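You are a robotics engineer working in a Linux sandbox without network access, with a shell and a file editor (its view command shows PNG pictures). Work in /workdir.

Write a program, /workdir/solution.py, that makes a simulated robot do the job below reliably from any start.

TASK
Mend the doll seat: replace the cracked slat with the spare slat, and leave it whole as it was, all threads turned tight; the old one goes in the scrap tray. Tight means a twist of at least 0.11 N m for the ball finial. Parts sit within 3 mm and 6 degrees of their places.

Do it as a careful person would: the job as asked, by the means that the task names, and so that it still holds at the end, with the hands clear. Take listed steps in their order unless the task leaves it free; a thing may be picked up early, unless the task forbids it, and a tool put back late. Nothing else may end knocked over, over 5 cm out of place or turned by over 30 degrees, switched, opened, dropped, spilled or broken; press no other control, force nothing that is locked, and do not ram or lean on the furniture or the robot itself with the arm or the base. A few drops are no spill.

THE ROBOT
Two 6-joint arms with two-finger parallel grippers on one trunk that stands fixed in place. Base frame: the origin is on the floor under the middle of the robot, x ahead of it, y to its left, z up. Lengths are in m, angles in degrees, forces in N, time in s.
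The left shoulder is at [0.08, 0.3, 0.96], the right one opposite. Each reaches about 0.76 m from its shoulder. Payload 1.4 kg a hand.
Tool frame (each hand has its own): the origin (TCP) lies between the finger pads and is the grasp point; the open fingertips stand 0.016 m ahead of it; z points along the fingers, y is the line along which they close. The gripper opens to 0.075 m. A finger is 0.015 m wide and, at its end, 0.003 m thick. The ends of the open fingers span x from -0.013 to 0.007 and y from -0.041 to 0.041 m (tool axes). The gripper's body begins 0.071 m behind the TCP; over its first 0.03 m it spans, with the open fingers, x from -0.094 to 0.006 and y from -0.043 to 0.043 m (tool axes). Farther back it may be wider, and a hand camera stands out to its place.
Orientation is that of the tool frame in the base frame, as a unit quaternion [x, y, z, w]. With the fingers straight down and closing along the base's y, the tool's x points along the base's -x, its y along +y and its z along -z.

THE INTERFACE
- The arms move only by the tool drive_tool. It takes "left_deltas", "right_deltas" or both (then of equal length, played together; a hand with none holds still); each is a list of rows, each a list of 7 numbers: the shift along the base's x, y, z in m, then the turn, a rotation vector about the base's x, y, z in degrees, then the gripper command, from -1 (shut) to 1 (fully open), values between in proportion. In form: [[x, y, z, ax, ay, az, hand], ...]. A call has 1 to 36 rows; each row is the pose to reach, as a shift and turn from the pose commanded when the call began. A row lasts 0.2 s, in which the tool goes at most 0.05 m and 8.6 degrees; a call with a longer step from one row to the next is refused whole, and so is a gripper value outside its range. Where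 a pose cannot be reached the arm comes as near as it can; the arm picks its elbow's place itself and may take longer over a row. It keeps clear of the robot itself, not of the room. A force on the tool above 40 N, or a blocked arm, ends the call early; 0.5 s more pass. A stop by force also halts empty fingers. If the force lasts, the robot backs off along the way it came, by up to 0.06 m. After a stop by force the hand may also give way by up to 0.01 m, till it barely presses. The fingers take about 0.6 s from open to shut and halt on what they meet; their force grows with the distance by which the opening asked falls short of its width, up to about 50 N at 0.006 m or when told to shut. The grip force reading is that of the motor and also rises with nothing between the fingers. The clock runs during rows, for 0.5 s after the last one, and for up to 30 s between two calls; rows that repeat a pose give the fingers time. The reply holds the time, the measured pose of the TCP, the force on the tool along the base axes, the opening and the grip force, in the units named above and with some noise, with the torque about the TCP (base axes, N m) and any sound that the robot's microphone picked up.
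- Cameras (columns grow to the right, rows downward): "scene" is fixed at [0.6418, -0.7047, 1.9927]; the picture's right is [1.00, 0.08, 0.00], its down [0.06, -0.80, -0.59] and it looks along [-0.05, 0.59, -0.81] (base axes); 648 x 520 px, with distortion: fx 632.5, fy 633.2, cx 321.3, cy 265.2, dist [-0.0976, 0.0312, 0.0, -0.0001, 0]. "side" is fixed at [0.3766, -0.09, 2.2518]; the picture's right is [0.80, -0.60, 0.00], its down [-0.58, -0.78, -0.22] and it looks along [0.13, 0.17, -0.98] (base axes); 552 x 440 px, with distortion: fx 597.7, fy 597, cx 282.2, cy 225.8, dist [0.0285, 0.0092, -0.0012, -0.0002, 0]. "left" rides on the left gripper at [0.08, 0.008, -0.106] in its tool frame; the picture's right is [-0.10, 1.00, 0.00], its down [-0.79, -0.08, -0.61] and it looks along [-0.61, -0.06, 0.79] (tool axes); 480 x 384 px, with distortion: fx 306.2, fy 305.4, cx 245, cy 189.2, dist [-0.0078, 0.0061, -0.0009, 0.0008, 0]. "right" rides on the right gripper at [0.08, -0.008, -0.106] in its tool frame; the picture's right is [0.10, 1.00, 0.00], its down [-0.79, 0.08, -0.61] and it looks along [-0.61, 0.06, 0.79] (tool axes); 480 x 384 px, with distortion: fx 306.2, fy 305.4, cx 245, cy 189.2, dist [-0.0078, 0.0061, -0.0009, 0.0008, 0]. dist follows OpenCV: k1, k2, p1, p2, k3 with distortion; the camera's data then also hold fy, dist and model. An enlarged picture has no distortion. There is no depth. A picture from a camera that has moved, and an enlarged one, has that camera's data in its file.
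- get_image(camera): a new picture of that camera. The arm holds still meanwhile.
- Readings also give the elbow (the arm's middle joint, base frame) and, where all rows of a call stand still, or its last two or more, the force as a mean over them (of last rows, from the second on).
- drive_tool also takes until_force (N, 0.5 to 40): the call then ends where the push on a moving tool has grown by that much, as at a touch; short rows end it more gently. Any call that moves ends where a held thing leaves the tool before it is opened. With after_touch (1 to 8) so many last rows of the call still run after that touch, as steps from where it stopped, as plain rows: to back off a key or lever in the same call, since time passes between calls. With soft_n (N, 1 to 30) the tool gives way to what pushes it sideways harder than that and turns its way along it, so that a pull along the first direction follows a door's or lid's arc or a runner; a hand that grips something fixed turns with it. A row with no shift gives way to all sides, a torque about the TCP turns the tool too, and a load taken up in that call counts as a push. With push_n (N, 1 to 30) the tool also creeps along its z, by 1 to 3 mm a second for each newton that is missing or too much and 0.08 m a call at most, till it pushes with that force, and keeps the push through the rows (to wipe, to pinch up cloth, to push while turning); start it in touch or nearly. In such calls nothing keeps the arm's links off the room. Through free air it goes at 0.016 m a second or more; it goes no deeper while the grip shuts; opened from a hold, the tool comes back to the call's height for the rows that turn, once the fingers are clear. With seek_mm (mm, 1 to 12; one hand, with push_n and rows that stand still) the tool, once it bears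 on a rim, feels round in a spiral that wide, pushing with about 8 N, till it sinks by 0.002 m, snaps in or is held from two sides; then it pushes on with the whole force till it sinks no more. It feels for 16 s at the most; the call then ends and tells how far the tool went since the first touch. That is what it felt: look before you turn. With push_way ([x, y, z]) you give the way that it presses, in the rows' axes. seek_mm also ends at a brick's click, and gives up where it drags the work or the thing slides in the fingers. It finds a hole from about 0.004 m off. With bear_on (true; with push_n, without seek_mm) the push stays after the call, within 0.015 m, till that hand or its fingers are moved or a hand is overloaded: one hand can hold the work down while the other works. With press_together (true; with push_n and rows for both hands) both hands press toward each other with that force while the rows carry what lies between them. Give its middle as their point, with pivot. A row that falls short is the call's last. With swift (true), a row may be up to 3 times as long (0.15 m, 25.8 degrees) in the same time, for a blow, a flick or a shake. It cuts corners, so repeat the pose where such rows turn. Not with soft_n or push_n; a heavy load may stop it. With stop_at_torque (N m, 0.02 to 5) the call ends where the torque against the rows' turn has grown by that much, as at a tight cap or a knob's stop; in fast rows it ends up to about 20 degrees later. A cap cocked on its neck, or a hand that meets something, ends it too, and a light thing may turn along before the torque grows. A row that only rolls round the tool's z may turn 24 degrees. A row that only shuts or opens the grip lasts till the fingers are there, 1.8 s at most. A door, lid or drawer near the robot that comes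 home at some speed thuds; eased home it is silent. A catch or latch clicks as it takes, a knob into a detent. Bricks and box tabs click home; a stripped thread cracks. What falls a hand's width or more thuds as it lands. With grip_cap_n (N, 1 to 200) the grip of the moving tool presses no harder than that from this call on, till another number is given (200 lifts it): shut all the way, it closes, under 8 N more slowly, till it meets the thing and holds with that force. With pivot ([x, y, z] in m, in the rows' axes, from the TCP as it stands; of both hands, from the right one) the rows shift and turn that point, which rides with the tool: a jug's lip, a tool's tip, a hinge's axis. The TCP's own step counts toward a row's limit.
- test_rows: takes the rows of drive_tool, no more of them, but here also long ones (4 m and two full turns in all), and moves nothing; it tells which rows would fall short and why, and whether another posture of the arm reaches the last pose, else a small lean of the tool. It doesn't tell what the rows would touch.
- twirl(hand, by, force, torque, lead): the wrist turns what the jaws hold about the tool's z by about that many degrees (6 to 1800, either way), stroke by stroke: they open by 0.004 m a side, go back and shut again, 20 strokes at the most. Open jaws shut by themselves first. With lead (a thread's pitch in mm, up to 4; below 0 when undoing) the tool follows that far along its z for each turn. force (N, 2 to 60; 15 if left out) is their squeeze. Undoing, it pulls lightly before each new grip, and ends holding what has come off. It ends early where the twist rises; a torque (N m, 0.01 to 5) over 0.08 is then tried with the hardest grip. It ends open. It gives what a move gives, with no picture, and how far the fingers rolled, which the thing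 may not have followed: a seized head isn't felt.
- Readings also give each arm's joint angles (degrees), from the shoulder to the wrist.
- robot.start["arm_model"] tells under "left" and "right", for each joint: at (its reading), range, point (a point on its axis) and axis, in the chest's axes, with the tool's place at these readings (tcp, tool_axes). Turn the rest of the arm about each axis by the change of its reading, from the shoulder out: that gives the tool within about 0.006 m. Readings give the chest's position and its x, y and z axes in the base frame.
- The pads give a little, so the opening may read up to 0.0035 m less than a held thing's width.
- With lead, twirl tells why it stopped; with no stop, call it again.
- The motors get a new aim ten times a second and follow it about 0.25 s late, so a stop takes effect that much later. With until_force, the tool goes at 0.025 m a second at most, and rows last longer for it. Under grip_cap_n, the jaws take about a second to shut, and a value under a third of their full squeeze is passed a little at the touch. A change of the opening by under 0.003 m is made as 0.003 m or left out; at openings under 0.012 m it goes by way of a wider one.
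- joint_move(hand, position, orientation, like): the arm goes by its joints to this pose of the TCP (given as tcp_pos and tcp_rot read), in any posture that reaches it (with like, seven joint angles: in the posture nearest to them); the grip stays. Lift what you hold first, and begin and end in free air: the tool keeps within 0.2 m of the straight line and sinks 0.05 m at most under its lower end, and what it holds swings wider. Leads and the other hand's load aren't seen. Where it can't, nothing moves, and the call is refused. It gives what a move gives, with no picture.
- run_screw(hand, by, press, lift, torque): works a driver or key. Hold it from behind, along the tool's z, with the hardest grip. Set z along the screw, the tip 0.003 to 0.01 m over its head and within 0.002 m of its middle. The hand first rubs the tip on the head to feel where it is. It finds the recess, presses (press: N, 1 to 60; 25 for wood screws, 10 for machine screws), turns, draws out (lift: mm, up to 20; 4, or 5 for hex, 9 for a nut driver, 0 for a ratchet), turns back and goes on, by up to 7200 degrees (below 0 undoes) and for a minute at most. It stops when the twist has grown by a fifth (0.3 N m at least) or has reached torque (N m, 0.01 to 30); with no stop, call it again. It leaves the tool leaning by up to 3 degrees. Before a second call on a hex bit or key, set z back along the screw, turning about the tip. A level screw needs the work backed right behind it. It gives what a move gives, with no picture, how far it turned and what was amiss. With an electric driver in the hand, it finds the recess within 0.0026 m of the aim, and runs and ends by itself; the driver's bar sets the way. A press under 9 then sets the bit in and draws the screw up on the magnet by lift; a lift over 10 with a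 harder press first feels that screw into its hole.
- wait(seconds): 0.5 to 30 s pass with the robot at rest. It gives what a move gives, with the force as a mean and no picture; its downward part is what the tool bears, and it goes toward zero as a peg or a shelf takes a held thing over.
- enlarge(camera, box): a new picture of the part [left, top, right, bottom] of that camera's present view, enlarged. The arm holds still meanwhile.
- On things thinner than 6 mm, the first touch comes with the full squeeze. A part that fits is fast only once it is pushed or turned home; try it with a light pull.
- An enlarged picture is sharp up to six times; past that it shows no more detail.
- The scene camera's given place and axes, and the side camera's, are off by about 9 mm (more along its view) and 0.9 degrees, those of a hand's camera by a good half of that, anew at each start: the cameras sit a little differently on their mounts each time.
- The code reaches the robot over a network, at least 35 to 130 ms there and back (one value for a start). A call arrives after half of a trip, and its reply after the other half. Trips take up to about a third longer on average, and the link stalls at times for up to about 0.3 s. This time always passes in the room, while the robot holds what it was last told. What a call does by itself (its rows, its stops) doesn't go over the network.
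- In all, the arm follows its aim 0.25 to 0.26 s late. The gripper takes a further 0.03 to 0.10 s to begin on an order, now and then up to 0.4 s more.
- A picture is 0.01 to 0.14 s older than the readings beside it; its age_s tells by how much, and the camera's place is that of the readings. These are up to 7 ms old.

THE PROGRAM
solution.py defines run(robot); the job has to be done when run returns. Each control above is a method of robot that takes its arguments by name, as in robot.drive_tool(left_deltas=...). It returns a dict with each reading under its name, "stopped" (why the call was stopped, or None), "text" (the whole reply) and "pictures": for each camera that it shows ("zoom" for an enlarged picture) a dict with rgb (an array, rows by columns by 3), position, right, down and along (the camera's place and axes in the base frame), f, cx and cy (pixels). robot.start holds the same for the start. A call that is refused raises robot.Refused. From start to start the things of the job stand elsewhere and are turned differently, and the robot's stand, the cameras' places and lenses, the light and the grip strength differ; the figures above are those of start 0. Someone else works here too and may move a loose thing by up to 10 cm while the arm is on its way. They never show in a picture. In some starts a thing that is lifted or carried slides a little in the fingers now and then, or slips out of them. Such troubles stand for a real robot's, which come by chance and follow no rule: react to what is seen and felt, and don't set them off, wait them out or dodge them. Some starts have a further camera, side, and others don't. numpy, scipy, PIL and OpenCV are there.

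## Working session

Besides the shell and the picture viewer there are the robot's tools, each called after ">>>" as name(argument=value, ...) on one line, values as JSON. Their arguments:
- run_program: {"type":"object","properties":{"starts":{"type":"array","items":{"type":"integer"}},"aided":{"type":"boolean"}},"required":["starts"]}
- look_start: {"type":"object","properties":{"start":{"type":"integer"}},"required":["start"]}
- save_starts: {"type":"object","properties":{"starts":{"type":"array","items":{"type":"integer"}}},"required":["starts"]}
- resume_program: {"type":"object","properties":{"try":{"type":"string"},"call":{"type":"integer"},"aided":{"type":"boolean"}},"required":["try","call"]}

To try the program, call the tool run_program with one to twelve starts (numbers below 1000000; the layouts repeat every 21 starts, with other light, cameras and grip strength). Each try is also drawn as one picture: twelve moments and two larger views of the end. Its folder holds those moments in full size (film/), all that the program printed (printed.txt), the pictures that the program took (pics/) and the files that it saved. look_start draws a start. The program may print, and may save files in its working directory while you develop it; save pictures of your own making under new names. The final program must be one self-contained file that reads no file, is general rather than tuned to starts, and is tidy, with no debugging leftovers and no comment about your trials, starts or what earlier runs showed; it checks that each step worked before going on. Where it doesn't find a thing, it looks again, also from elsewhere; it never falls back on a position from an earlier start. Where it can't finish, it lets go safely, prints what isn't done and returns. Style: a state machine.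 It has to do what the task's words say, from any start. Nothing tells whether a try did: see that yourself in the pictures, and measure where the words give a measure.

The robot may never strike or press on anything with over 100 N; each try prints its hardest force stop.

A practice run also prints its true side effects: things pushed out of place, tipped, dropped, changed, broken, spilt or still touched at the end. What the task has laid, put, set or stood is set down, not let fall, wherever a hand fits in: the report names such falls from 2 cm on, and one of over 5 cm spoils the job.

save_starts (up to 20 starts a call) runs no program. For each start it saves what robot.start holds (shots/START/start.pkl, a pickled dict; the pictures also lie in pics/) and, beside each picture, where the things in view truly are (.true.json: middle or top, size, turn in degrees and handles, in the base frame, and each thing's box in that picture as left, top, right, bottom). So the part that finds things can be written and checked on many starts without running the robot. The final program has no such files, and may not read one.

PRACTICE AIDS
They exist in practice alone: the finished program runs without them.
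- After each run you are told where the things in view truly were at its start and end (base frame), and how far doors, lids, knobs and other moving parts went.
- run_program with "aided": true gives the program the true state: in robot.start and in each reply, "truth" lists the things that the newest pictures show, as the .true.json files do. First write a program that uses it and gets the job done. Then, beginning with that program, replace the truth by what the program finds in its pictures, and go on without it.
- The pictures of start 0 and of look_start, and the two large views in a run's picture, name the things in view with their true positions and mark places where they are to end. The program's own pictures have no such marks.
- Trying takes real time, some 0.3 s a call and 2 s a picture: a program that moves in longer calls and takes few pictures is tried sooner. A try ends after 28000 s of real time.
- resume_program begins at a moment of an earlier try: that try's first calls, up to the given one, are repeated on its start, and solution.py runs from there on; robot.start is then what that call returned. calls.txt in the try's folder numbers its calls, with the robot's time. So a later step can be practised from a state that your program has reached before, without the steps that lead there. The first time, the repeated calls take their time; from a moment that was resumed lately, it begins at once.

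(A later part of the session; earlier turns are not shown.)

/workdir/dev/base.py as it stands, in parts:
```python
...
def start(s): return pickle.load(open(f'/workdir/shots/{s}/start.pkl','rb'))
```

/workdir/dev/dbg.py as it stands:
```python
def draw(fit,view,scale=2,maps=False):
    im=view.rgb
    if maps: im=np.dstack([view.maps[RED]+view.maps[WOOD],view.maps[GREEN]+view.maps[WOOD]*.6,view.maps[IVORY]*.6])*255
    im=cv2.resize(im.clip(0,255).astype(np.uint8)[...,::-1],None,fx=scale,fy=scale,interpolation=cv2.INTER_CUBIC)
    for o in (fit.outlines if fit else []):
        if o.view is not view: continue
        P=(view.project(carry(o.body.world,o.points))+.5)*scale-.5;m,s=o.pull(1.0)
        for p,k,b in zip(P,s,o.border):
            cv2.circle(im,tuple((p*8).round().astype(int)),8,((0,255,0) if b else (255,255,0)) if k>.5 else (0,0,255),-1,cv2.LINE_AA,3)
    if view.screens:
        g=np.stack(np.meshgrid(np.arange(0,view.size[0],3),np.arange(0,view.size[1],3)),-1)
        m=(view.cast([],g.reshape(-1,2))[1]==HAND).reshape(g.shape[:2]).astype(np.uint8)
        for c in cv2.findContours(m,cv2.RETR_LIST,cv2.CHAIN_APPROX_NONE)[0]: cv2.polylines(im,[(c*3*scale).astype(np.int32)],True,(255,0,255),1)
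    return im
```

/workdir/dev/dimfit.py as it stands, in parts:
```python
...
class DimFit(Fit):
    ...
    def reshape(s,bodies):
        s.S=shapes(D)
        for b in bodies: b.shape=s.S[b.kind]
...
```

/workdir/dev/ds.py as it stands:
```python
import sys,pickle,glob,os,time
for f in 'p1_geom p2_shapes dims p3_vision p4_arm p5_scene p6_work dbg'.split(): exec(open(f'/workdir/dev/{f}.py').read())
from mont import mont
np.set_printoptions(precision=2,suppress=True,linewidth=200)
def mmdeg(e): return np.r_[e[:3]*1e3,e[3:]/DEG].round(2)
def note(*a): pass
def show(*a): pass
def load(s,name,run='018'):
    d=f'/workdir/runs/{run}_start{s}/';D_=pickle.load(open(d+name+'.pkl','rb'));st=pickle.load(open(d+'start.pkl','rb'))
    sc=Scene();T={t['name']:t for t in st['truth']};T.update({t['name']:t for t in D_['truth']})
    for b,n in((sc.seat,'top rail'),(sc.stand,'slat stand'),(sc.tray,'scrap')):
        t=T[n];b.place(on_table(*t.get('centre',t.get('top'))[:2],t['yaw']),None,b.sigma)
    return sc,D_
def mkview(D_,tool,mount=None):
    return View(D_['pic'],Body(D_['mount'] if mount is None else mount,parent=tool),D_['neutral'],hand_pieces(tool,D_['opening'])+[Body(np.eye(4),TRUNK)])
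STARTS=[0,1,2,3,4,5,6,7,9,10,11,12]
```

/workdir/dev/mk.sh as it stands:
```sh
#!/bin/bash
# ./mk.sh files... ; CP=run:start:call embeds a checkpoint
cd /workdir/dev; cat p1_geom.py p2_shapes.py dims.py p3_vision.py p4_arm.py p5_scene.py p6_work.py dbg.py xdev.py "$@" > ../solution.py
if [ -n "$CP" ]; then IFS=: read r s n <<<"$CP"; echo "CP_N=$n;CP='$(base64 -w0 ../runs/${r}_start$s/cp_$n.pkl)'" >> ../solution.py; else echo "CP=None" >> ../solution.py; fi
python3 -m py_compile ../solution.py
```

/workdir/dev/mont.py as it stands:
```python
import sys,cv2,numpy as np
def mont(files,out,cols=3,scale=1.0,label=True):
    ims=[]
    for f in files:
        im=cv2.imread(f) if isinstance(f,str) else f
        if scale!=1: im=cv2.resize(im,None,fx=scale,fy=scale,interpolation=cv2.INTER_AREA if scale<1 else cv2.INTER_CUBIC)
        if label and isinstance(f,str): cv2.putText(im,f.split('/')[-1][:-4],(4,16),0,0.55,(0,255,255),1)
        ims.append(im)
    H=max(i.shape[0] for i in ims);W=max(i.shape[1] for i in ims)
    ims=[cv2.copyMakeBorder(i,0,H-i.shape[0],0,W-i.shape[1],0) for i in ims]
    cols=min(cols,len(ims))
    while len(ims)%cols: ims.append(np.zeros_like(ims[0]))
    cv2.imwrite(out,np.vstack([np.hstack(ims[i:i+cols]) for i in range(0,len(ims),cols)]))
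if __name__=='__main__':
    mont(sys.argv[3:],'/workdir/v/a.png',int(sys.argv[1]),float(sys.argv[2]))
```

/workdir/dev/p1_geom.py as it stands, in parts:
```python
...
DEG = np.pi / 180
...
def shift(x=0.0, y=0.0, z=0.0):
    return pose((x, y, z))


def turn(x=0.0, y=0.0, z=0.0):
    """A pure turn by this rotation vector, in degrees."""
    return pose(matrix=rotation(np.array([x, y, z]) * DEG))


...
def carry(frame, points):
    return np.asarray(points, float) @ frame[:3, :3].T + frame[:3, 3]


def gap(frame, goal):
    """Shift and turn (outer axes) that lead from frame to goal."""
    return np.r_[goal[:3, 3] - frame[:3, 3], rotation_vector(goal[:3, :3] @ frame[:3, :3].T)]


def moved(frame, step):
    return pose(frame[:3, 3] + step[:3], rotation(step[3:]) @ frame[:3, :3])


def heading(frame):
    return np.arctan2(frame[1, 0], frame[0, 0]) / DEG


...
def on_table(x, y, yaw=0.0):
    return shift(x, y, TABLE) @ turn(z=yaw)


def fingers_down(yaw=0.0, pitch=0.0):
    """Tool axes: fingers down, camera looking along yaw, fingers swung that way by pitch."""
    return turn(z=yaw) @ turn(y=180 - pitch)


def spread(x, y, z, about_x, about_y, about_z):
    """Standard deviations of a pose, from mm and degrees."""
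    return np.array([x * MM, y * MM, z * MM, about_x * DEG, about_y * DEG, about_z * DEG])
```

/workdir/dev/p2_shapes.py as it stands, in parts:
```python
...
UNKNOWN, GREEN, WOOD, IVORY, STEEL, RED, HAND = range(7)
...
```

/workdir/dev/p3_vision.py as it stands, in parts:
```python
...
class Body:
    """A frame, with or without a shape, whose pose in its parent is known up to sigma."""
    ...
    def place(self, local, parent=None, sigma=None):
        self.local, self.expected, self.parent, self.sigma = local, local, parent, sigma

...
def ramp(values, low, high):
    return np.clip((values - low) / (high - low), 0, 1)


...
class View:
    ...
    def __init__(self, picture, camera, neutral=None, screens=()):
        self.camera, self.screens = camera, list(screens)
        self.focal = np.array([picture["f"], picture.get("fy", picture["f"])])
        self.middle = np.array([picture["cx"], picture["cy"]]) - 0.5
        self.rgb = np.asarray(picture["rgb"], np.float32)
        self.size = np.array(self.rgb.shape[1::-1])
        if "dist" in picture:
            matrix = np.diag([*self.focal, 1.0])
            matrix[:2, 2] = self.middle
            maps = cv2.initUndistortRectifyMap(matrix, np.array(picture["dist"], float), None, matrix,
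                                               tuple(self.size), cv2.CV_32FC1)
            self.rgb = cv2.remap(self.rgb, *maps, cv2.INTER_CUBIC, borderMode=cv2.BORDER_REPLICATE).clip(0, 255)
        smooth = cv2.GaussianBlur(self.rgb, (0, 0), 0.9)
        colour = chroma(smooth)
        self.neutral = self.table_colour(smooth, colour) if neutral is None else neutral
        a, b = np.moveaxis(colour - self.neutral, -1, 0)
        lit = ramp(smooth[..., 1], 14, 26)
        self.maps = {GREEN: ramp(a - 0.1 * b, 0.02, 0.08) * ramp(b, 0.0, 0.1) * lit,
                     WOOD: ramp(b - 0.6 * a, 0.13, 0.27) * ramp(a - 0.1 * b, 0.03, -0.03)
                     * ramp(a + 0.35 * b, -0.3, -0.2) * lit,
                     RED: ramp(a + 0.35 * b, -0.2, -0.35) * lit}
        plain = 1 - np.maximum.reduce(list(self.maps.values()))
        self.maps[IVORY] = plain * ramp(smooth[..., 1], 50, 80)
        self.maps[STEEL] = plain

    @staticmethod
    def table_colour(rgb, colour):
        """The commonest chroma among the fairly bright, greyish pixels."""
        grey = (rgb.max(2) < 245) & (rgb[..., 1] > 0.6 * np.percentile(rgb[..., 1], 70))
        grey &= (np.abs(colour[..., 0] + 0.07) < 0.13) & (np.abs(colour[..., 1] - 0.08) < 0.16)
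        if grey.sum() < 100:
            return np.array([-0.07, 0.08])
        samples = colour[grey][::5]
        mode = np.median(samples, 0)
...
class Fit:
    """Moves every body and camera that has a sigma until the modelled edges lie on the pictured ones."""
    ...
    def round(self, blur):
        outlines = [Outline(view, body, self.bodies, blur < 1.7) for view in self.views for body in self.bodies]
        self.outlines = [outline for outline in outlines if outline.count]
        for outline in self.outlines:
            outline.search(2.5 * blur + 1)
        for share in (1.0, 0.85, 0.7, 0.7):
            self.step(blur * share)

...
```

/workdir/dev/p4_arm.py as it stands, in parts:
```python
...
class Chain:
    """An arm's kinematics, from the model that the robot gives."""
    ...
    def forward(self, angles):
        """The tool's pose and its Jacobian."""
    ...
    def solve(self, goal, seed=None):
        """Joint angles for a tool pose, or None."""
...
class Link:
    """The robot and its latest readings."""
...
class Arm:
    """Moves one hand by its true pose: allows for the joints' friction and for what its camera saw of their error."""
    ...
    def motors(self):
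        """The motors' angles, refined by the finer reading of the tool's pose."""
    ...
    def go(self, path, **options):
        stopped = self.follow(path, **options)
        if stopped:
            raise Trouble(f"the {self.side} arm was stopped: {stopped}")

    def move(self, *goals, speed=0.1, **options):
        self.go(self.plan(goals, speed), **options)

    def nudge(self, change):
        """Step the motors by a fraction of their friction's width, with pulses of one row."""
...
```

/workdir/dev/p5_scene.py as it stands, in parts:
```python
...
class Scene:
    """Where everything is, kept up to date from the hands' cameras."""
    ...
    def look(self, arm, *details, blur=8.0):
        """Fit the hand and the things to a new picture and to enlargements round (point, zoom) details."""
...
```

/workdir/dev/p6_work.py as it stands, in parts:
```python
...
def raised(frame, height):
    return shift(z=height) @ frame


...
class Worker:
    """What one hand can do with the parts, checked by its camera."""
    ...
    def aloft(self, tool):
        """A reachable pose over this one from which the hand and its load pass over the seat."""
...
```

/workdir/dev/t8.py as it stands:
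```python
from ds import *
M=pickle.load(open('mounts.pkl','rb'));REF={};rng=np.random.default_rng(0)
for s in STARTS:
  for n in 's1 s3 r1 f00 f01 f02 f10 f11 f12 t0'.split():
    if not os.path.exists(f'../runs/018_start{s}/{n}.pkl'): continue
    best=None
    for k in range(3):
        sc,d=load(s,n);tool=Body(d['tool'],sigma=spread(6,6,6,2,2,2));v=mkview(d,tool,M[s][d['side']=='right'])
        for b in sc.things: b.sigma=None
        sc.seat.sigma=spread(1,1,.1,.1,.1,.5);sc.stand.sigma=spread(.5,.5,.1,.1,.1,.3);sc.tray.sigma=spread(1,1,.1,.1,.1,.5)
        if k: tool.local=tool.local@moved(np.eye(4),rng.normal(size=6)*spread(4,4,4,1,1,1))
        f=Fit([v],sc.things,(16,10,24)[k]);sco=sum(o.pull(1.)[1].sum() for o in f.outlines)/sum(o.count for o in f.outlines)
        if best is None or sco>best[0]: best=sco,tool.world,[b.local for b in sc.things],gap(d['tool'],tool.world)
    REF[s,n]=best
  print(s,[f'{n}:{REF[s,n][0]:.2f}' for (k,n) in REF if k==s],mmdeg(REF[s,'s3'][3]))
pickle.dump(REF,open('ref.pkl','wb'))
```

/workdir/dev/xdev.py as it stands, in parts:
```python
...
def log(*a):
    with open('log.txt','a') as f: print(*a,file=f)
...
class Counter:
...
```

View /workdir/v/a.png

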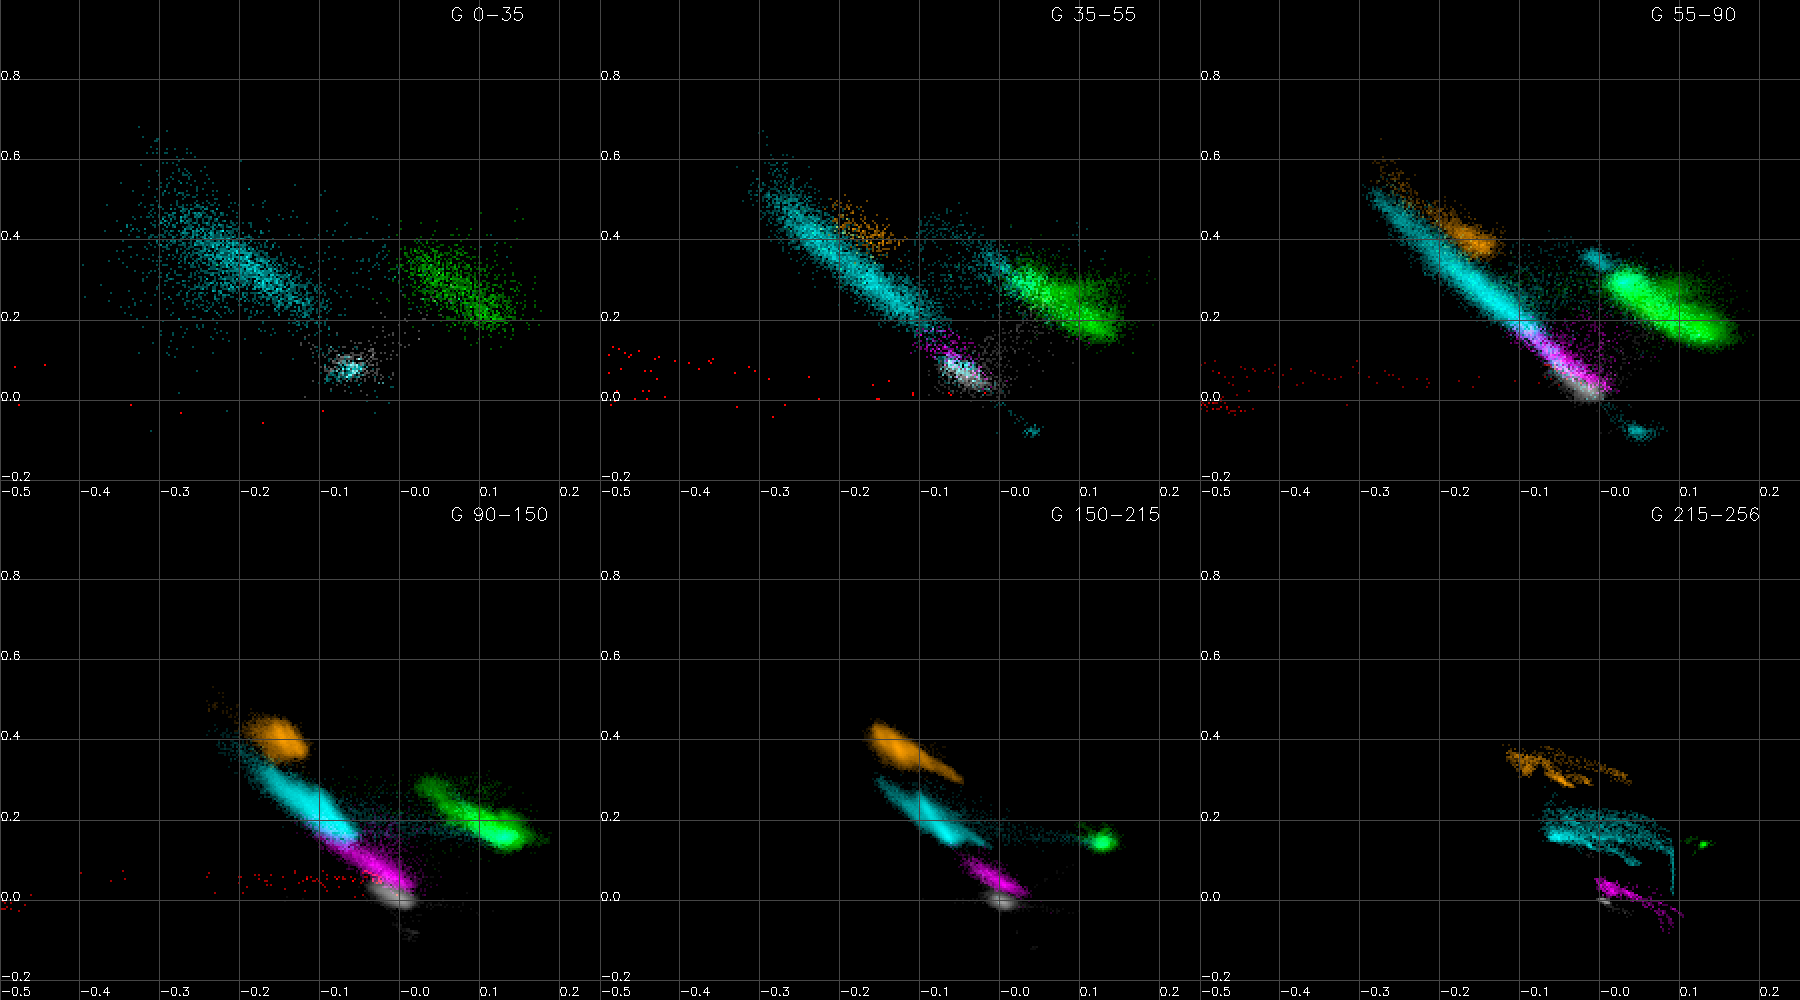

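```bash
cd /workdir/dev; python3 - <<'E'
s=open('p3_vision.py').read()
a=s.index("        a, b = np.moveaxis(colour");b=s.index("    @staticmethod")
s=s[:a]+'''        cool, yellow = np.moveaxis(colour - self.neutral, -1, 0)
        green, lit = cool + 0.55 * yellow, ramp(smooth[..., 1], 10, 20)
        self.maps = {GREEN: ramp(green, 0.10, 0.15) * ramp(yellow, 0.04, 0.11) * ramp(smooth[..., 0], 245, 230) * lit,
                     RED: ramp(green, -0.2, -0.32) * lit}
        plain = 1 - np.maximum(self.maps[GREEN], self.maps[RED])
        self.maps[WOOD] = plain * ramp(yellow, 0.07, 0.13) * ramp(green, -0.13, -0.07) * lit
        self.maps[IVORY] = plain * np.maximum(ramp(yellow, 0.33, 0.26), ramp(green, 0.05, 0.02)) * lit
        self.maps[STEEL] = plain

'''+s[b:]
open('p3_vision.py','w').write(s)
E
sed -i "s/    for k in range(3):/    for k in range(2):/" t8.py; python3 t8.py; cat > t11.py <<'E'
from ds import *
REF=pickle.load(open('ref.pkl','rb'))
def skew(v): return np.array([[0,-v[2],v[1]],[v[2],0,-v[0]],[-v[1],v[0],0]])
for s in STARTS:
    ch=Chain(pickle.load(open(f'../runs/018_start{s}/start.pkl','rb')),'left');A=[];Y=[]
    for (k,n),(sco,T,loc,_) in REF.items():
        if k!=s or n[0]=='r' or sco<.6: continue
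        q=load(s,n)[1]['motors'];F,J=ch.forward(q);R=F[:3,:3];A.append(np.c_[J,np.kron(np.eye(2),R)]);Y.append(gap(F,T))
    if len(Y)<7: continue
    W=np.tile(1/spread(1,1,1,.3,.3,.3),len(Y));A=np.concatenate(A)*W[:,None];y=np.concatenate(Y)*W;o=[]
    for sig in([3*DEG]*6+[1e-9]*6,[1e-9]*6+[5e-3]*3+[3*DEG]*3,[2*DEG]*6+[5e-3]*3+[3*DEG]*3):
        x=np.linalg.solve(A.T@A+np.diag(np.array(sig)**-2.),A.T@y);r=((y-A@x)/W).reshape(-1,6);o.append(f'{np.sqrt((r[:,:3]**2).sum(1).mean())*1e3:.1f}mm/{np.sqrt((r[:,3:]**2).sum(1).mean())/DEG:.1f}')
    print(s,len(Y),o,x[:6]/DEG,mmdeg(x[6:]))
E
python3 t11.py
```

```text
0 ['s1:0.67', 's3:0.74', 'r1:0.62', 'f00:0.75', 'f01:0.72', 'f02:0.75', 'f10:0.73', 'f11:0.76', 'f12:0.79', 't0:0.74'] [0.02 5.78 0.74 3.41 0.23 1.02]
1 ['s1:0.71', 's3:0.77', 'r1:0.69', 'f00:0.68', 'f01:0.70', 'f02:0.78'] [ 1.22  5.3   1.03  2.37 -0.12 -1.31]
2 ['s1:0.75', 's3:0.82', 'r1:0.63', 'f00:0.78', 'f01:0.76', 'f02:0.83'] [-2.01  6.42 -0.31  0.03  1.42 -3.27]
3 ['s1:0.77', 's3:0.79', 'r1:0.64', 'f00:0.80', 'f01:0.81', 'f02:0.78', 'f10:0.78', 'f11:0.70', 'f12:0.82', 't0:0.62'] [ 0.7  -1.81  2.12  0.27 -2.27  0.33]
4 ['s1:0.70', 's3:0.80', 'r1:0.67', 'f00:0.78', 'f01:0.77', 'f02:0.81', 'f10:0.81', 'f11:0.80', 'f12:0.84'] [ 1.63  7.11 -0.3   2.92  2.66 -0.05]
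5 ['s1:0.66', 's3:0.78', 'r1:0.64', 'f00:0.80', 'f01:0.80', 'f02:0.80', 'f10:0.78', 'f11:0.77', 'f12:0.84', 't0:0.75'] [-2.37  2.45  1.68 -0.79  0.13 -0.24]
6 ['s1:0.73', 's3:0.77', 'r1:0.68', 'f00:0.79', 'f01:0.71', 'f02:0.82', 'f10:0.80', 'f11:0.79', 'f12:0.83', 't0:0.76'] [-0.97  7.54  0.5   2.41  3.62  0.65]
7 ['s1:0.67', 's3:0.80', 'r1:0.72', 'f00:0.78', 'f01:0.75', 'f02:0.84', 'f10:0.77', 'f11:0.59', 'f12:0.83', 't0:0.37'] [-1.1  -1.27  2.49  2.19 -3.89  2.14]
9 ['s1:0.69', 's3:0.76', 'r1:0.67', 'f00:0.79', 'f01:0.76', 'f02:0.79', 'f10:0.76', 'f11:0.78', 'f12:0.76', 't0:0.31'] [-1.31  1.61  1.3  -0.74  0.32  0.07]
10 ['s1:0.71', 's3:0.70', 'r1:0.66', 'f00:0.71', 'f01:0.77', 'f02:0.79', 'f10:0.79', 'f11:0.77', 'f12:0.75', 't0:0.71'] [-1.06 -6.54  3.13 -0.66 -6.02 -4.  ]
11 ['s1:0.70', 's3:0.72', 'r1:0.72', 'f00:0.71', 'f01:0.78', 'f02:0.81', 'f10:0.79', 'f11:0.69', 'f12:0.81', 't0:0.38'] [-4.97 -0.6   1.84 -1.61 -1.3   4.71]
12 ['s1:0.77', 's3:0.74', 'r1:0.70', 'f00:0.75', 'f01:0.79', 'f02:0.80'] [-1.03  5.53 -0.53  3.18  0.55 -5.51]
0 9 ['3.5mm/0.5', '4.1mm/2.9', '3.4mm/0.5'] [ 1.    0.89 -1.31  1.85  2.77  0.46] [-0.68 -0.2   0.07  0.08  0.16 -0.98]
3 9 ['5.7mm/1.0', '4.2mm/1.2', '3.7mm/0.6'] [ 0.22 -0.58  2.1  -2.33  0.54 -0.01] [ 1.36  0.42 -9.21 -0.28 -1.04 -0.08]
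4 8 ['5.3mm/0.7', '7.8mm/3.2', '5.1mm/0.6'] [-0.18  2.04 -1.42  2.34  1.55 -0.23] [-1.53  0.54 -4.57  0.2   0.39  0.37]
5 9 ['3.0mm/0.4', '2.8mm/0.7', '2.5mm/0.3'] [-0.3  -0.1  -0.19  0.36 -0.8  -0.22] [ 1.85  0.31 -0.37  0.07 -0.03  0.42]
6 9 ['7.5mm/0.8', '10.3mm/4.3', '6.9mm/0.7'] [ 0.1   3.15 -3.28  4.73  0.1  -0.06] [-3.03  1.79 -2.42 -0.39 -0.08 -0.35]
7 7 ['5.8mm/0.9', '4.7mm/4.0', '4.4mm/0.7'] [ 1.58 -1.28  1.32 -2.05  3.64  0.98] [ 4.06 -1.43 -0.56  0.   -0.55 -1.81]
9 8 ['2.7mm/0.7', '2.2mm/0.8', '1.7mm/0.6'] [-0.38 -0.16  0.65 -0.42 -0.58 -0.23] [ 1.84  0.51 -3.02  0.39 -0.01  0.38]
10 9 ['10.6mm/1.0', '12.0mm/5.0', '7.6mm/0.8'] [ 1.77 -3.42  2.99 -4.51  1.11 -1.09] [ 8.95  1.77  3.   -0.41 -0.26  1.97]
11 8 ['4.1mm/0.7', '3.1mm/1.6', '3.1mm/0.7'] [-0.62 -1.02  0.93 -0.91 -0.96  1.54] [ 3.08 -2.58 -0.17 -0.1  -0.26 -2.76]
```

```bash
cd /workdir/dev; cat > t12.py <<'E'
from ds import *
REF=pickle.load(open('ref.pkl','rb'))
for s in (10,6,4):
    ch=Chain(pickle.load(open(f'../runs/018_start{s}/start.pkl','rb')),'left');A=[];Y=[];N=[];Q=[]
    for (k,n),(sco,T,loc,_) in REF.items():
        if k!=s or n[0]=='r' or sco<.6: continue
        q=load(s,n)[1]['motors'];F,J=ch.forward(q);A.append(J);Y.append(gap(F,T));N.append(n);Q.append(q)
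    W=np.tile(1/spread(3,3,3,.3,.3,.3),len(Y));A=np.concatenate(A)*W[:,None];y=np.concatenate(Y)*W
    x=np.linalg.lstsq(A,y,rcond=None)[0];r=((y-A@x)/W).reshape(-1,6);print(s,x/DEG)
    for n,q,e,y0 in zip(N,Q,r,Y):
        Rz=turn(z=q[0]/DEG)[:3,:3];print(' ',n.ljust(3),(q/DEG).round().astype(int),'raw',mmdeg(np.r_[Rz@y0[:3],Rz@y0[3:]]).round(1),'res',mmdeg(np.r_[Rz@e[:3],Rz@e[3:]]).round(1))
E
python3 t12.py
```

```text
10 [ 1.44 -4.73  5.98 -6.76  1.1  -3.36]
  s1  [-37  10  84  82  90 -87] raw [ 8.4 11.4  9.8  1.4 -5.6 -4.8] res [ 2.3 16.3  9.2  0.2 -0.1 -0. ]
  s3  [20  5 88 82 90  0] raw [ 1.3 -6.5  3.1  1.5 -5.9 -4. ] res [-1.5 -5.5  8.6  0.  -0.4  0.7]
  f00 [ 20  35  68  82  79 -80] raw [ 4.2 -9.5  2.7  0.6 -6.6 -5. ] res [-4.3 -3.3 -1.5 -0.2 -0.5 -0.2]
  f01 [18 35 69 73 89  3] raw [ 0.2 -7.5  2.4  1.  -5.7 -4.7] res [-5.  -3.3 -1.7 -0.3 -0.1 -0. ]
  f02 [17 36 68 81 99 86] raw [ -0.6 -12.3   2.9   0.2  -4.8  -4.8] res [-3.3 -5.6 -2.  -0.6  0.2 -0. ]
  f10 [ 29  49  49  78  60 -63] raw [ 8.  -6.6  0.6  1.7 -7.2 -3.9] res [-2.4  1.  -9.2  0.3  0.   0.4]
  f11 [34 34 73 48 89  4] raw [  1.9 -10.6   9.5   2.9  -5.3  -3.7] res [-2.2 -4.3 -2.9  0.5  0.3  0.3]
  f12 [ 40  48  48  78 116  72] raw [ -1.2 -19.    5.2   1.6  -3.7  -4.3] res [ -9.  -11.   -7.5   0.2   0.3   0. ]
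  t0  [-37  20 130  34  78 -80] raw [ 7.1  9.8  3.5  0.5 -6.9 -5.2] res [ 5.3 12.5  2.6 -0.3 -0.7 -0.4]
6 [ 0.04  3.37 -4.25  5.47  0.23  0.22]
  s1  [-37  10  84  83  91 -87] raw [-2.9 -9.  -2.9 -0.7  4.3  0.3] res [ 1.8 -9.4 -3.4 -0.9 -0.2  0.1]
  s3  [20  4 88 82 90 -1] raw [-3.5  6.8  0.5  1.   4.2  0.6] res [ 1.3  6.5 -3.7  0.8 -0.4  0.4]
  f00 [ 20  17  94  66  89 -77] raw [-4.1  9.  -0.2  0.6  4.2  0.4] res [ 0.   8.7  0.8  0.4 -0.4  0.3]
  f01 [13 25 81 69 90  1] raw [-1.9  2.4  1.6  0.5  4.2 -0.3] res [ 3.3  2.2  2.2  0.3 -0.4 -0.5]
  f02 [ 6 17 93 65 90 79] raw [-1.7 -0.5 -2.8  0.4  5.  -0.1] res [ 2.1 -0.8 -1.1  0.2  0.4 -0.3]
  f10 [  1  52  38  80  61 -79] raw [-11.9  -0.7  -9.5   0.1   5.4   0.2] res [-1.2 -0.9  1.6 -0.1  0.6  0. ]
  f11 [ 6 28 82 36 90  0] raw [ -4.4   4.9 -11.4   0.1   4.9   1. ] res [-0.6  4.8  0.1  0.   0.3  0.7]
  f12 [ 12  48  42  77 120  79] raw [-9.  -1.7 -7.1 -0.3  5.2 -0.3] res [ 0.4 -1.9  3.9 -0.5  0.7 -0.5]
  t0  [-37  22 126  28  80 -97] raw [ -5.  -13.8  -2.8  -0.3   4.2   0.2] res [ -2.4 -14.3   1.9  -0.5  -0.4  -0. ]
4 [-0.09  2.53 -3.18  4.04  1.57 -0.52]
  s1  [-37  10  84  83  90 -87] raw [-4.6 -4.7 -2.   0.9  3.3 -0.2] res [-1.7 -9.8 -3.4 -0.7 -0.1  0.2]
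  s3  [20  5 88 82 90  0] raw [-0.9  7.2 -0.3  1.8  3.5 -0. ] res [ 2.4  1.8 -3.2  0.2  0.1  0.2]
  f00 [ 36  17  95  65  88 -77] raw [-2.3 11.5  0.3  2.4  3.6 -0.4] res [ 0.2  6.2  0.1  0.8  0.3 -0.1]
  f01 [29 25 83 69 87  1] raw [-3.3  8.6  0.9  1.8  3.6 -0.5] res [ 0.2  3.1  1.5  0.2  0.2 -0.2]
  f02 [22 16 96 65 88 79] raw [-2.7  3.7 -3.8  1.5  3.1 -0.8] res [ 0.  -1.4 -1.6 -0.1 -0.3 -0.4]
  f10 [ 17  45  52  75  68 -77] raw [-3.5  6.9 -4.9  1.8  3.6 -0.2] res [ 2.5  1.4  2.3  0.2  0.4 -0. ]
  f11 [20 34 72 51 88  0] raw [-5.8  8.6 -5.6  1.3  3.7  0.2] res [-1.6  3.   1.3 -0.3  0.3  0. ]
  f12 [ 22  44  53  75 107  76] raw [-2.8  6.  -2.6  1.2  2.9 -0.3] res [ 4.   0.4  4.1 -0.4 -0.6 -0.1]
```

```bash
cd /workdir/dev; cat > t11.py <<'E'
from ds import *
REF=pickle.load(open('ref.pkl','rb'))
for s in STARTS:
    ch=Chain(pickle.load(open(f'../runs/018_start{s}/start.pkl','rb')),'left');Z=[]
    for (k,n),(sco,T,loc,_) in REF.items():
        if k!=s or n[0]=='r' or sco<.6: continue
        Z.append((load(s,n)[1]['motors'],T))
    if len(Z)<7: continue
    o=[]
    for sig in([1e-9]*6+[1e-9]*6,[1e-9]*6+[1e-3]*3+[.6*DEG]*3,[.01,.01,.01,.01,.01,.01]+[1e-3]*3+[.6*DEG]*3):
        sig=np.array([3*DEG]*6+[.03]*3+sig);x=np.zeros(21)
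        for it in range(3):
            A=[];Y=[]
            for q,T in Z:
                F,J=ch.forward(q+x[:6]+x[9:15]*(q-ch.zero));F=shift(*x[6:9])@F@moved(np.eye(4),x[15:]);A.append(np.c_[J,np.eye(6)[:,:3],J*(q-ch.zero),np.kron(np.eye(2),F[:3,:3])]);Y.append(gap(F,T))
            W=np.tile(1/spread(1,1,1,.3,.3,.3),len(Y));A=np.concatenate(A)*W[:,None];y=np.concatenate(Y)*W
            dx=np.linalg.solve(A.T@A+np.diag(sig**-2.),A.T@y-x*sig**-2.);x+=dx
        r=((y-A@dx)/W).reshape(-1,6);o.append(f'{np.sqrt((r[:,:3]**2).sum(1).mean())*1e3:.1f}mm/{np.sqrt((r[:,3:]**2).sum(1).mean())/DEG:.1f}')
    print(s,len(Y),o,x[:6]/DEG,x[6:9]*1e3,x[9:15]*100,mmdeg(x[15:]))
E
python3 t11.py
```

```text
0 9 ['2.1mm/0.5', '2.0mm/0.5', '1.6mm/0.5'] [ 0.82 -0.77  0.37  1.85  2.81  1.24] [ 8.67 -1.53 -1.26] [-0.29  0.29 -0.7  -0.61  0.02  0.05] [ 0.79  0.08  0.36  0.13  0.05 -0.07]
3 9 ['4.7mm/1.0', '3.8mm/0.6', '2.5mm/0.5'] [-0.14  0.18  0.52 -1.83  0.61 -0.48] [-6.4  -2.6   5.45] [-0.9  -1.91 -2.12 -2.78 -1.21 -0.39] [ 1.29  0.26 -2.66 -0.08 -1.01 -0.05]
4 8 ['2.3mm/0.6', '1.9mm/0.5', '1.5mm/0.5'] [-0.   -0.08  0.89  2.51  1.65 -0.47] [12.01 -3.14  1.82] [-0.19 -0.64 -0.96 -1.2  -0.31 -0.14] [ 1.25  0.21 -0.24  0.18  0.15 -0.04]
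5 9 ['2.8mm/0.3', '2.3mm/0.3', '1.8mm/0.3'] [-0.03 -0.34  0.19  0.13 -0.77 -0.37] [ 0.74  1.28 -0.09] [-0.52  0.02 -0.68 -0.31 -1.1  -0.29] [ 1.59 -0.34 -0.76  0.12 -0.02  0.11]
6 9 ['4.6mm/0.8', '4.4mm/0.7', '3.5mm/0.6'] [ 0.31  1.11 -1.73  5.15  0.18  0.34] [12.36  0.65 -2.21] [-1.81 -0.74 -1.5  -1.05 -1.22 -0.57] [ 0.6   0.14 -0.48 -0.38 -0.31 -0.05]
7 7 ['3.3mm/0.6', '2.5mm/0.5', '1.9mm/0.4'] [ 1.04  0.11  0.89 -3.53  3.74  1.92] [-11.48  -2.7    6.36] [-1.    0.32 -0.3  -0.1  -1.25 -0.32] [ 1.55  0.24 -1.08  0.24 -0.36 -0.14]
9 8 ['2.3mm/0.7', '1.6mm/0.6', '1.3mm/0.6'] [-0.28  0.03 -0.07  0.1  -0.59 -0.55] [-1.28  1.16  0.93] [-0.17 -0.56 -0.73 -1.33 -0.41 -0.18] [ 1.55  0.01 -0.58  0.39 -0.01  0.02]
10 9 ['3.8mm/0.5', '3.0mm/0.5', '2.4mm/0.4'] [ 0.63 -0.31  0.54 -5.88  0.81 -4.3 ] [-22.39  -2.63   4.  ] [-0.9   0.62 -0.56 -0.45 -1.06 -0.1 ] [ 1.88  0.66 -1.24  0.02 -0.02 -0.01]
11 8 ['2.1mm/0.6', '1.4mm/0.6', '1.1mm/0.5'] [-0.16 -0.45 -1.24  0.73 -0.99  4.68] [-4.2   5.19 -6.14] [-0.21  0.62  0.41 -1.47 -0.22 -0.23] [ 1.26 -0.6  -0.42 -0.14 -0.08 -0.02]
```

```bash
cd /workdir/dev; cat > e22.py <<'E'
def run(robot):
    link=Link(Counter(robot));sc=Scene();W=Worker(Arm(link,'left'),sc);L=W.arm;DRAW[0]=False
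    T={t['name']:t for t in robot.start['truth']}
    for b,n in((sc.seat,'top rail'),(sc.stand,'slat stand'),(sc.tray,'scrap')):
        t=T[n];b.place(on_table(*t.get('centre',t.get('top'))[:2],t['yaw']),None,b.sigma)
    L.move(W.aloft(raised(L.tool,.1)));L.move(W.aloft(shift(*carry(sc.seat.world,[-.06,0,.25]))@fingers_down(heading(sc.seat.world)-30,10)))
    W.look(blur=30);W.look(blur=10)
    for b in sc.things: b.sigma=None
    q0=L.motors();out=[]
    for sg in(1,-1,1,-1):
        L.go([q0-sg*3*DEG]*2);L.go([q0-sg*k*DEG for k in(2,1,.3,0)]);W.look();out.append(L.error.copy());log(sg,(L.error-out[0])/DEG)
    for j in(0,3,4,5):
        o=[]
        for sg in(1,1,1,1,1,-1,-1,-1,-1,-1):
            L.nudge(np.eye(6)[j]*sg*.25*DEG);W.look(blur=4);o.append(((L.motors()-q0)[j]/DEG,(L.motors()+L.error-q0-out[0])[j]/DEG))
        log('J',j,np.array(o).T)
E
./mk.sh e22.py
```

```text
(no output)
```

>>> run_program(starts=[6,3], aided=true)

```text
start 6: the program ran to its end; ended at 183 s after 202 calls; force stops 0; side effects: none; picture: runs/019_start6/film.png
truly, at the start (base frame, m): doll seat frame middle [0.484, 0.177, 0.815], turned 4.0 degrees; spare slat middle [0.235, 0.44, 0.746], turned -61.0 degrees; back slat middle [0.48, 0.236, 0.835], turned 4.0 degrees; back slat middle [0.48, 0.236, 0.869], turned 4.0 degrees; top rail middle [0.48, 0.236, 0.903], turned 4.0 degrees; ball finial middle [0.408, 0.231, 0.916], turned 4.0 degrees; ball finial middle [0.552, 0.241, 0.916], turned 4.0 degrees; cracked slat middle [0.48, 0.236, 0.801], turned 4.0 degrees; scrap top [0.676, -0.037, 0.724], turned -77.0 degrees; slat stand middle [0.262, 0.455, 0.73], turned -61.0 degrees; scrap tray middle [0.676, -0.037, 0.737], turned -77.0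 degrees
truly, at the end (base frame, m): doll seat frame middle [0.484, 0.177, 0.815], turned 4.0 degrees; spare slat middle [0.235, 0.44, 0.746], turned -61.0 degrees; back slat middle [0.48, 0.236, 0.835], turned 4.0 degrees; back slat middle [0.48, 0.236, 0.869], turned 4.0 degrees; top rail middle [0.48, 0.236, 0.903], turned 4.0 degrees; ball finial middle [0.408, 0.231, 0.916], turned 4.0 degrees; ball finial middle [0.552, 0.241, 0.916], turned 4.0 degrees; cracked slat middle [0.48, 0.236, 0.801], turned 4.0 degrees; scrap top [0.676, -0.037, 0.724], turned -77.0 degrees; slat stand middle [0.262, 0.455, 0.73], turned -61.0 degrees; scrap tray middle [0.676, -0.037, 0.737], turned -77.0 degrees

start 3: the program ran to its end; ended at 186 s after 200 calls; force stops 0; side effects: none; picture: runs/019_start3/film.png
truly, at the start (base frame, m): doll seat frame middle [0.446, 0.089, 0.815], turned -19.0 degrees; spare slat middle [0.291, 0.289, 0.746], turned -40.0 degrees; back slat middle [0.465, 0.145, 0.835], turned -19.0 degrees; back slat middle [0.465, 0.145, 0.869], turned -19.0 degrees; top rail middle [0.465, 0.145, 0.903], turned -19.0 degrees; ball finial middle [0.396, 0.168, 0.916], turned -19.0 degrees; ball finial middle [0.533, 0.122, 0.916], turned -19.0 degrees; cracked slat middle [0.465, 0.145, 0.801], turned -19.0 degrees; scrap top [0.737, -0.176, 0.724], turned -66.0 degrees; slat stand middle [0.311, 0.312, 0.73], turned -40.0 degrees; scrap tray middle [0.737, -0.176, 0.737], turned -66.0 degrees
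truly, at the end (base frame, m): doll seat frame middle [0.446, 0.089, 0.815], turned -19.0 degrees; spare slat middle [0.291, 0.289, 0.746], turned -40.0 degrees; back slat middle [0.465, 0.145, 0.835], turned -19.0 degrees; back slat middle [0.465, 0.145, 0.869], turned -19.0 degrees; top rail middle [0.465, 0.145, 0.903], turned -19.0 degrees; ball finial middle [0.396, 0.168, 0.916], turned -19.0 degrees; ball finial middle [0.533, 0.122, 0.916], turned -19.0 degrees; cracked slat middle [0.465, 0.145, 0.801], turned -19.0 degrees; scrap top [0.737, -0.176, 0.724], turned -66.0 degrees; slat stand middle [0.311, 0.312, 0.73], turned -40.0 degrees; scrap tray middle [0.737, -0.176, 0.737], turned -66.0 degrees
```

```bash
cd /workdir/runs; grep -hv look 019_start*/log.txt
```

```text
1 [0. 0. 0. 0. 0. 0.]
-1 [ 0.4  -0.07  0.14 -0.1   0.33  0.12]
1 [ 0.01 -0.1   0.11 -0.07 -0.01  0.01]
-1 [0.4  0.03 0.18 0.01 0.35 0.1 ]
J 0 [[0.2  0.48 0.73 0.96 1.25 1.07 0.79 0.55 0.27 0.06]
 [0.36 0.59 0.88 1.14 1.48 1.22 0.99 0.71 0.39 0.21]]
J 3 [[ 0.42  0.75  1.    1.29  1.53  1.1   0.87  0.61  0.01 -0.23]
 [ 0.41  0.7   0.93  1.2   1.45  1.09  0.87  0.6  -0.04 -0.3 ]]
J 4 [[0.54 0.82 1.02 1.23 1.45 1.17 0.91 0.71 0.43 0.17]
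 [0.68 0.97 1.14 1.41 1.6  1.29 1.08 0.88 0.59 0.38]]
J 5 [[ 0.32  0.57  0.82  1.05  1.28  1.    0.72  0.45  0.22 -0.01]
 [ 0.33  0.62  0.87  1.06  1.32  1.03  0.8   0.42  0.3   0.06]]
1 [0. 0. 0. 0. 0. 0.]
-1 [ 0.43  0.14  0.24 -0.08  0.19  0.11]
1 [ 0.03 -0.05 -0.01  0.01 -0.02 -0.03]
-1 [ 0.43  0.14  0.11 -0.    0.22  0.15]
J 0 [[0.34 0.59 0.83 1.11 1.4  1.28 1.21 1.24 1.22 1.25]
 [0.54 0.67 0.92 1.23 1.51 1.44 1.32 1.32 1.25 1.28]]
J 3 [[0.26 0.6  0.86 1.13 1.34 1.32 1.1  0.82 0.62 0.34]
 [0.23 0.63 0.86 1.16 1.35 1.38 1.15 0.91 0.57 0.31]]
J 4 [[0.22 0.49 0.71 0.94 1.3  1.08 0.81 0.55 0.33 0.13]
 [0.33 0.63 0.82 1.06 1.41 1.24 0.99 0.73 0.54 0.32]]
J 5 [[0.62 0.89 1.14 1.3  1.58 1.33 1.1  0.85 0.62 0.38]
 [0.68 0.95 1.15 1.29 1.66 1.31 1.13 0.85 0.65 0.41]]
```

```bash
cd /workdir/dev; cat > t13.py <<'E'
from ds import *
M=pickle.load(open('mounts.pkl','rb'));REF=pickle.load(open('ref.pkl','rb'));ims=[]
for s,n in((7,'t0'),(9,'t0'),(11,'t0'),(7,'f11'),(3,'t0'),(12,'r1')):
    sco,T,loc,_=REF[s,n];sc,d=load(s,n);tool=Body(T,sigma=spread(1,1,1,.3,.3,.3));v=mkview(d,tool,M[s][n[0]=='r']);f=Fit([v],sc.things,2);ims.append(draw(f,v,1))
for s,n in((5,'00'),(7,'11'),(10,'02'),(3,'12'),(0,'10'),(6,'01')):
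    sco,T,loc,_=REF[s,'f'+n];sc,d=load(s,'f'+n);tool=Body(T,sigma=spread(1,1,1,.3,.3,.3));v=mkview(d,tool,M[s][0]);z=mkview(load(s,'z'+n)[1],tool,M[s][0]);f=Fit([v,z],sc.things,5);ims.append(cv2.resize(draw(f,z,1),(480,384)));print(z.size,z.focal,mmdeg(gap(np.eye(4),sc.finials[int(n[0])].local)))
mont(ims,'/workdir/v/a.png',4,.95)
E
python3 t13.py
```

```text
[480 384] [1072.6 1072.6] [-72.15   0.38 181.56  -0.07   0.15  -0.04]
[480 384] [1065.4 1065.4] [ 72.01   0.02 180.24  -0.03  -0.01   0.02]
[480 384] [1066.2 1066.2] [-72.15  -0.19 180.75   0.15   0.16   0.02]
[480 384] [1065.4 1065.4] [ 72.35  -0.53 181.28  -0.14   0.19  -0.01]
[480 384] [1064.9 1064.9] [ 72.34   0.3  180.7    0.32  -0.2    0.03]
[480 384] [1064.9 1064.9] [-72.52   0.02 180.95  -0.06  -0.01  -0.  ]
```

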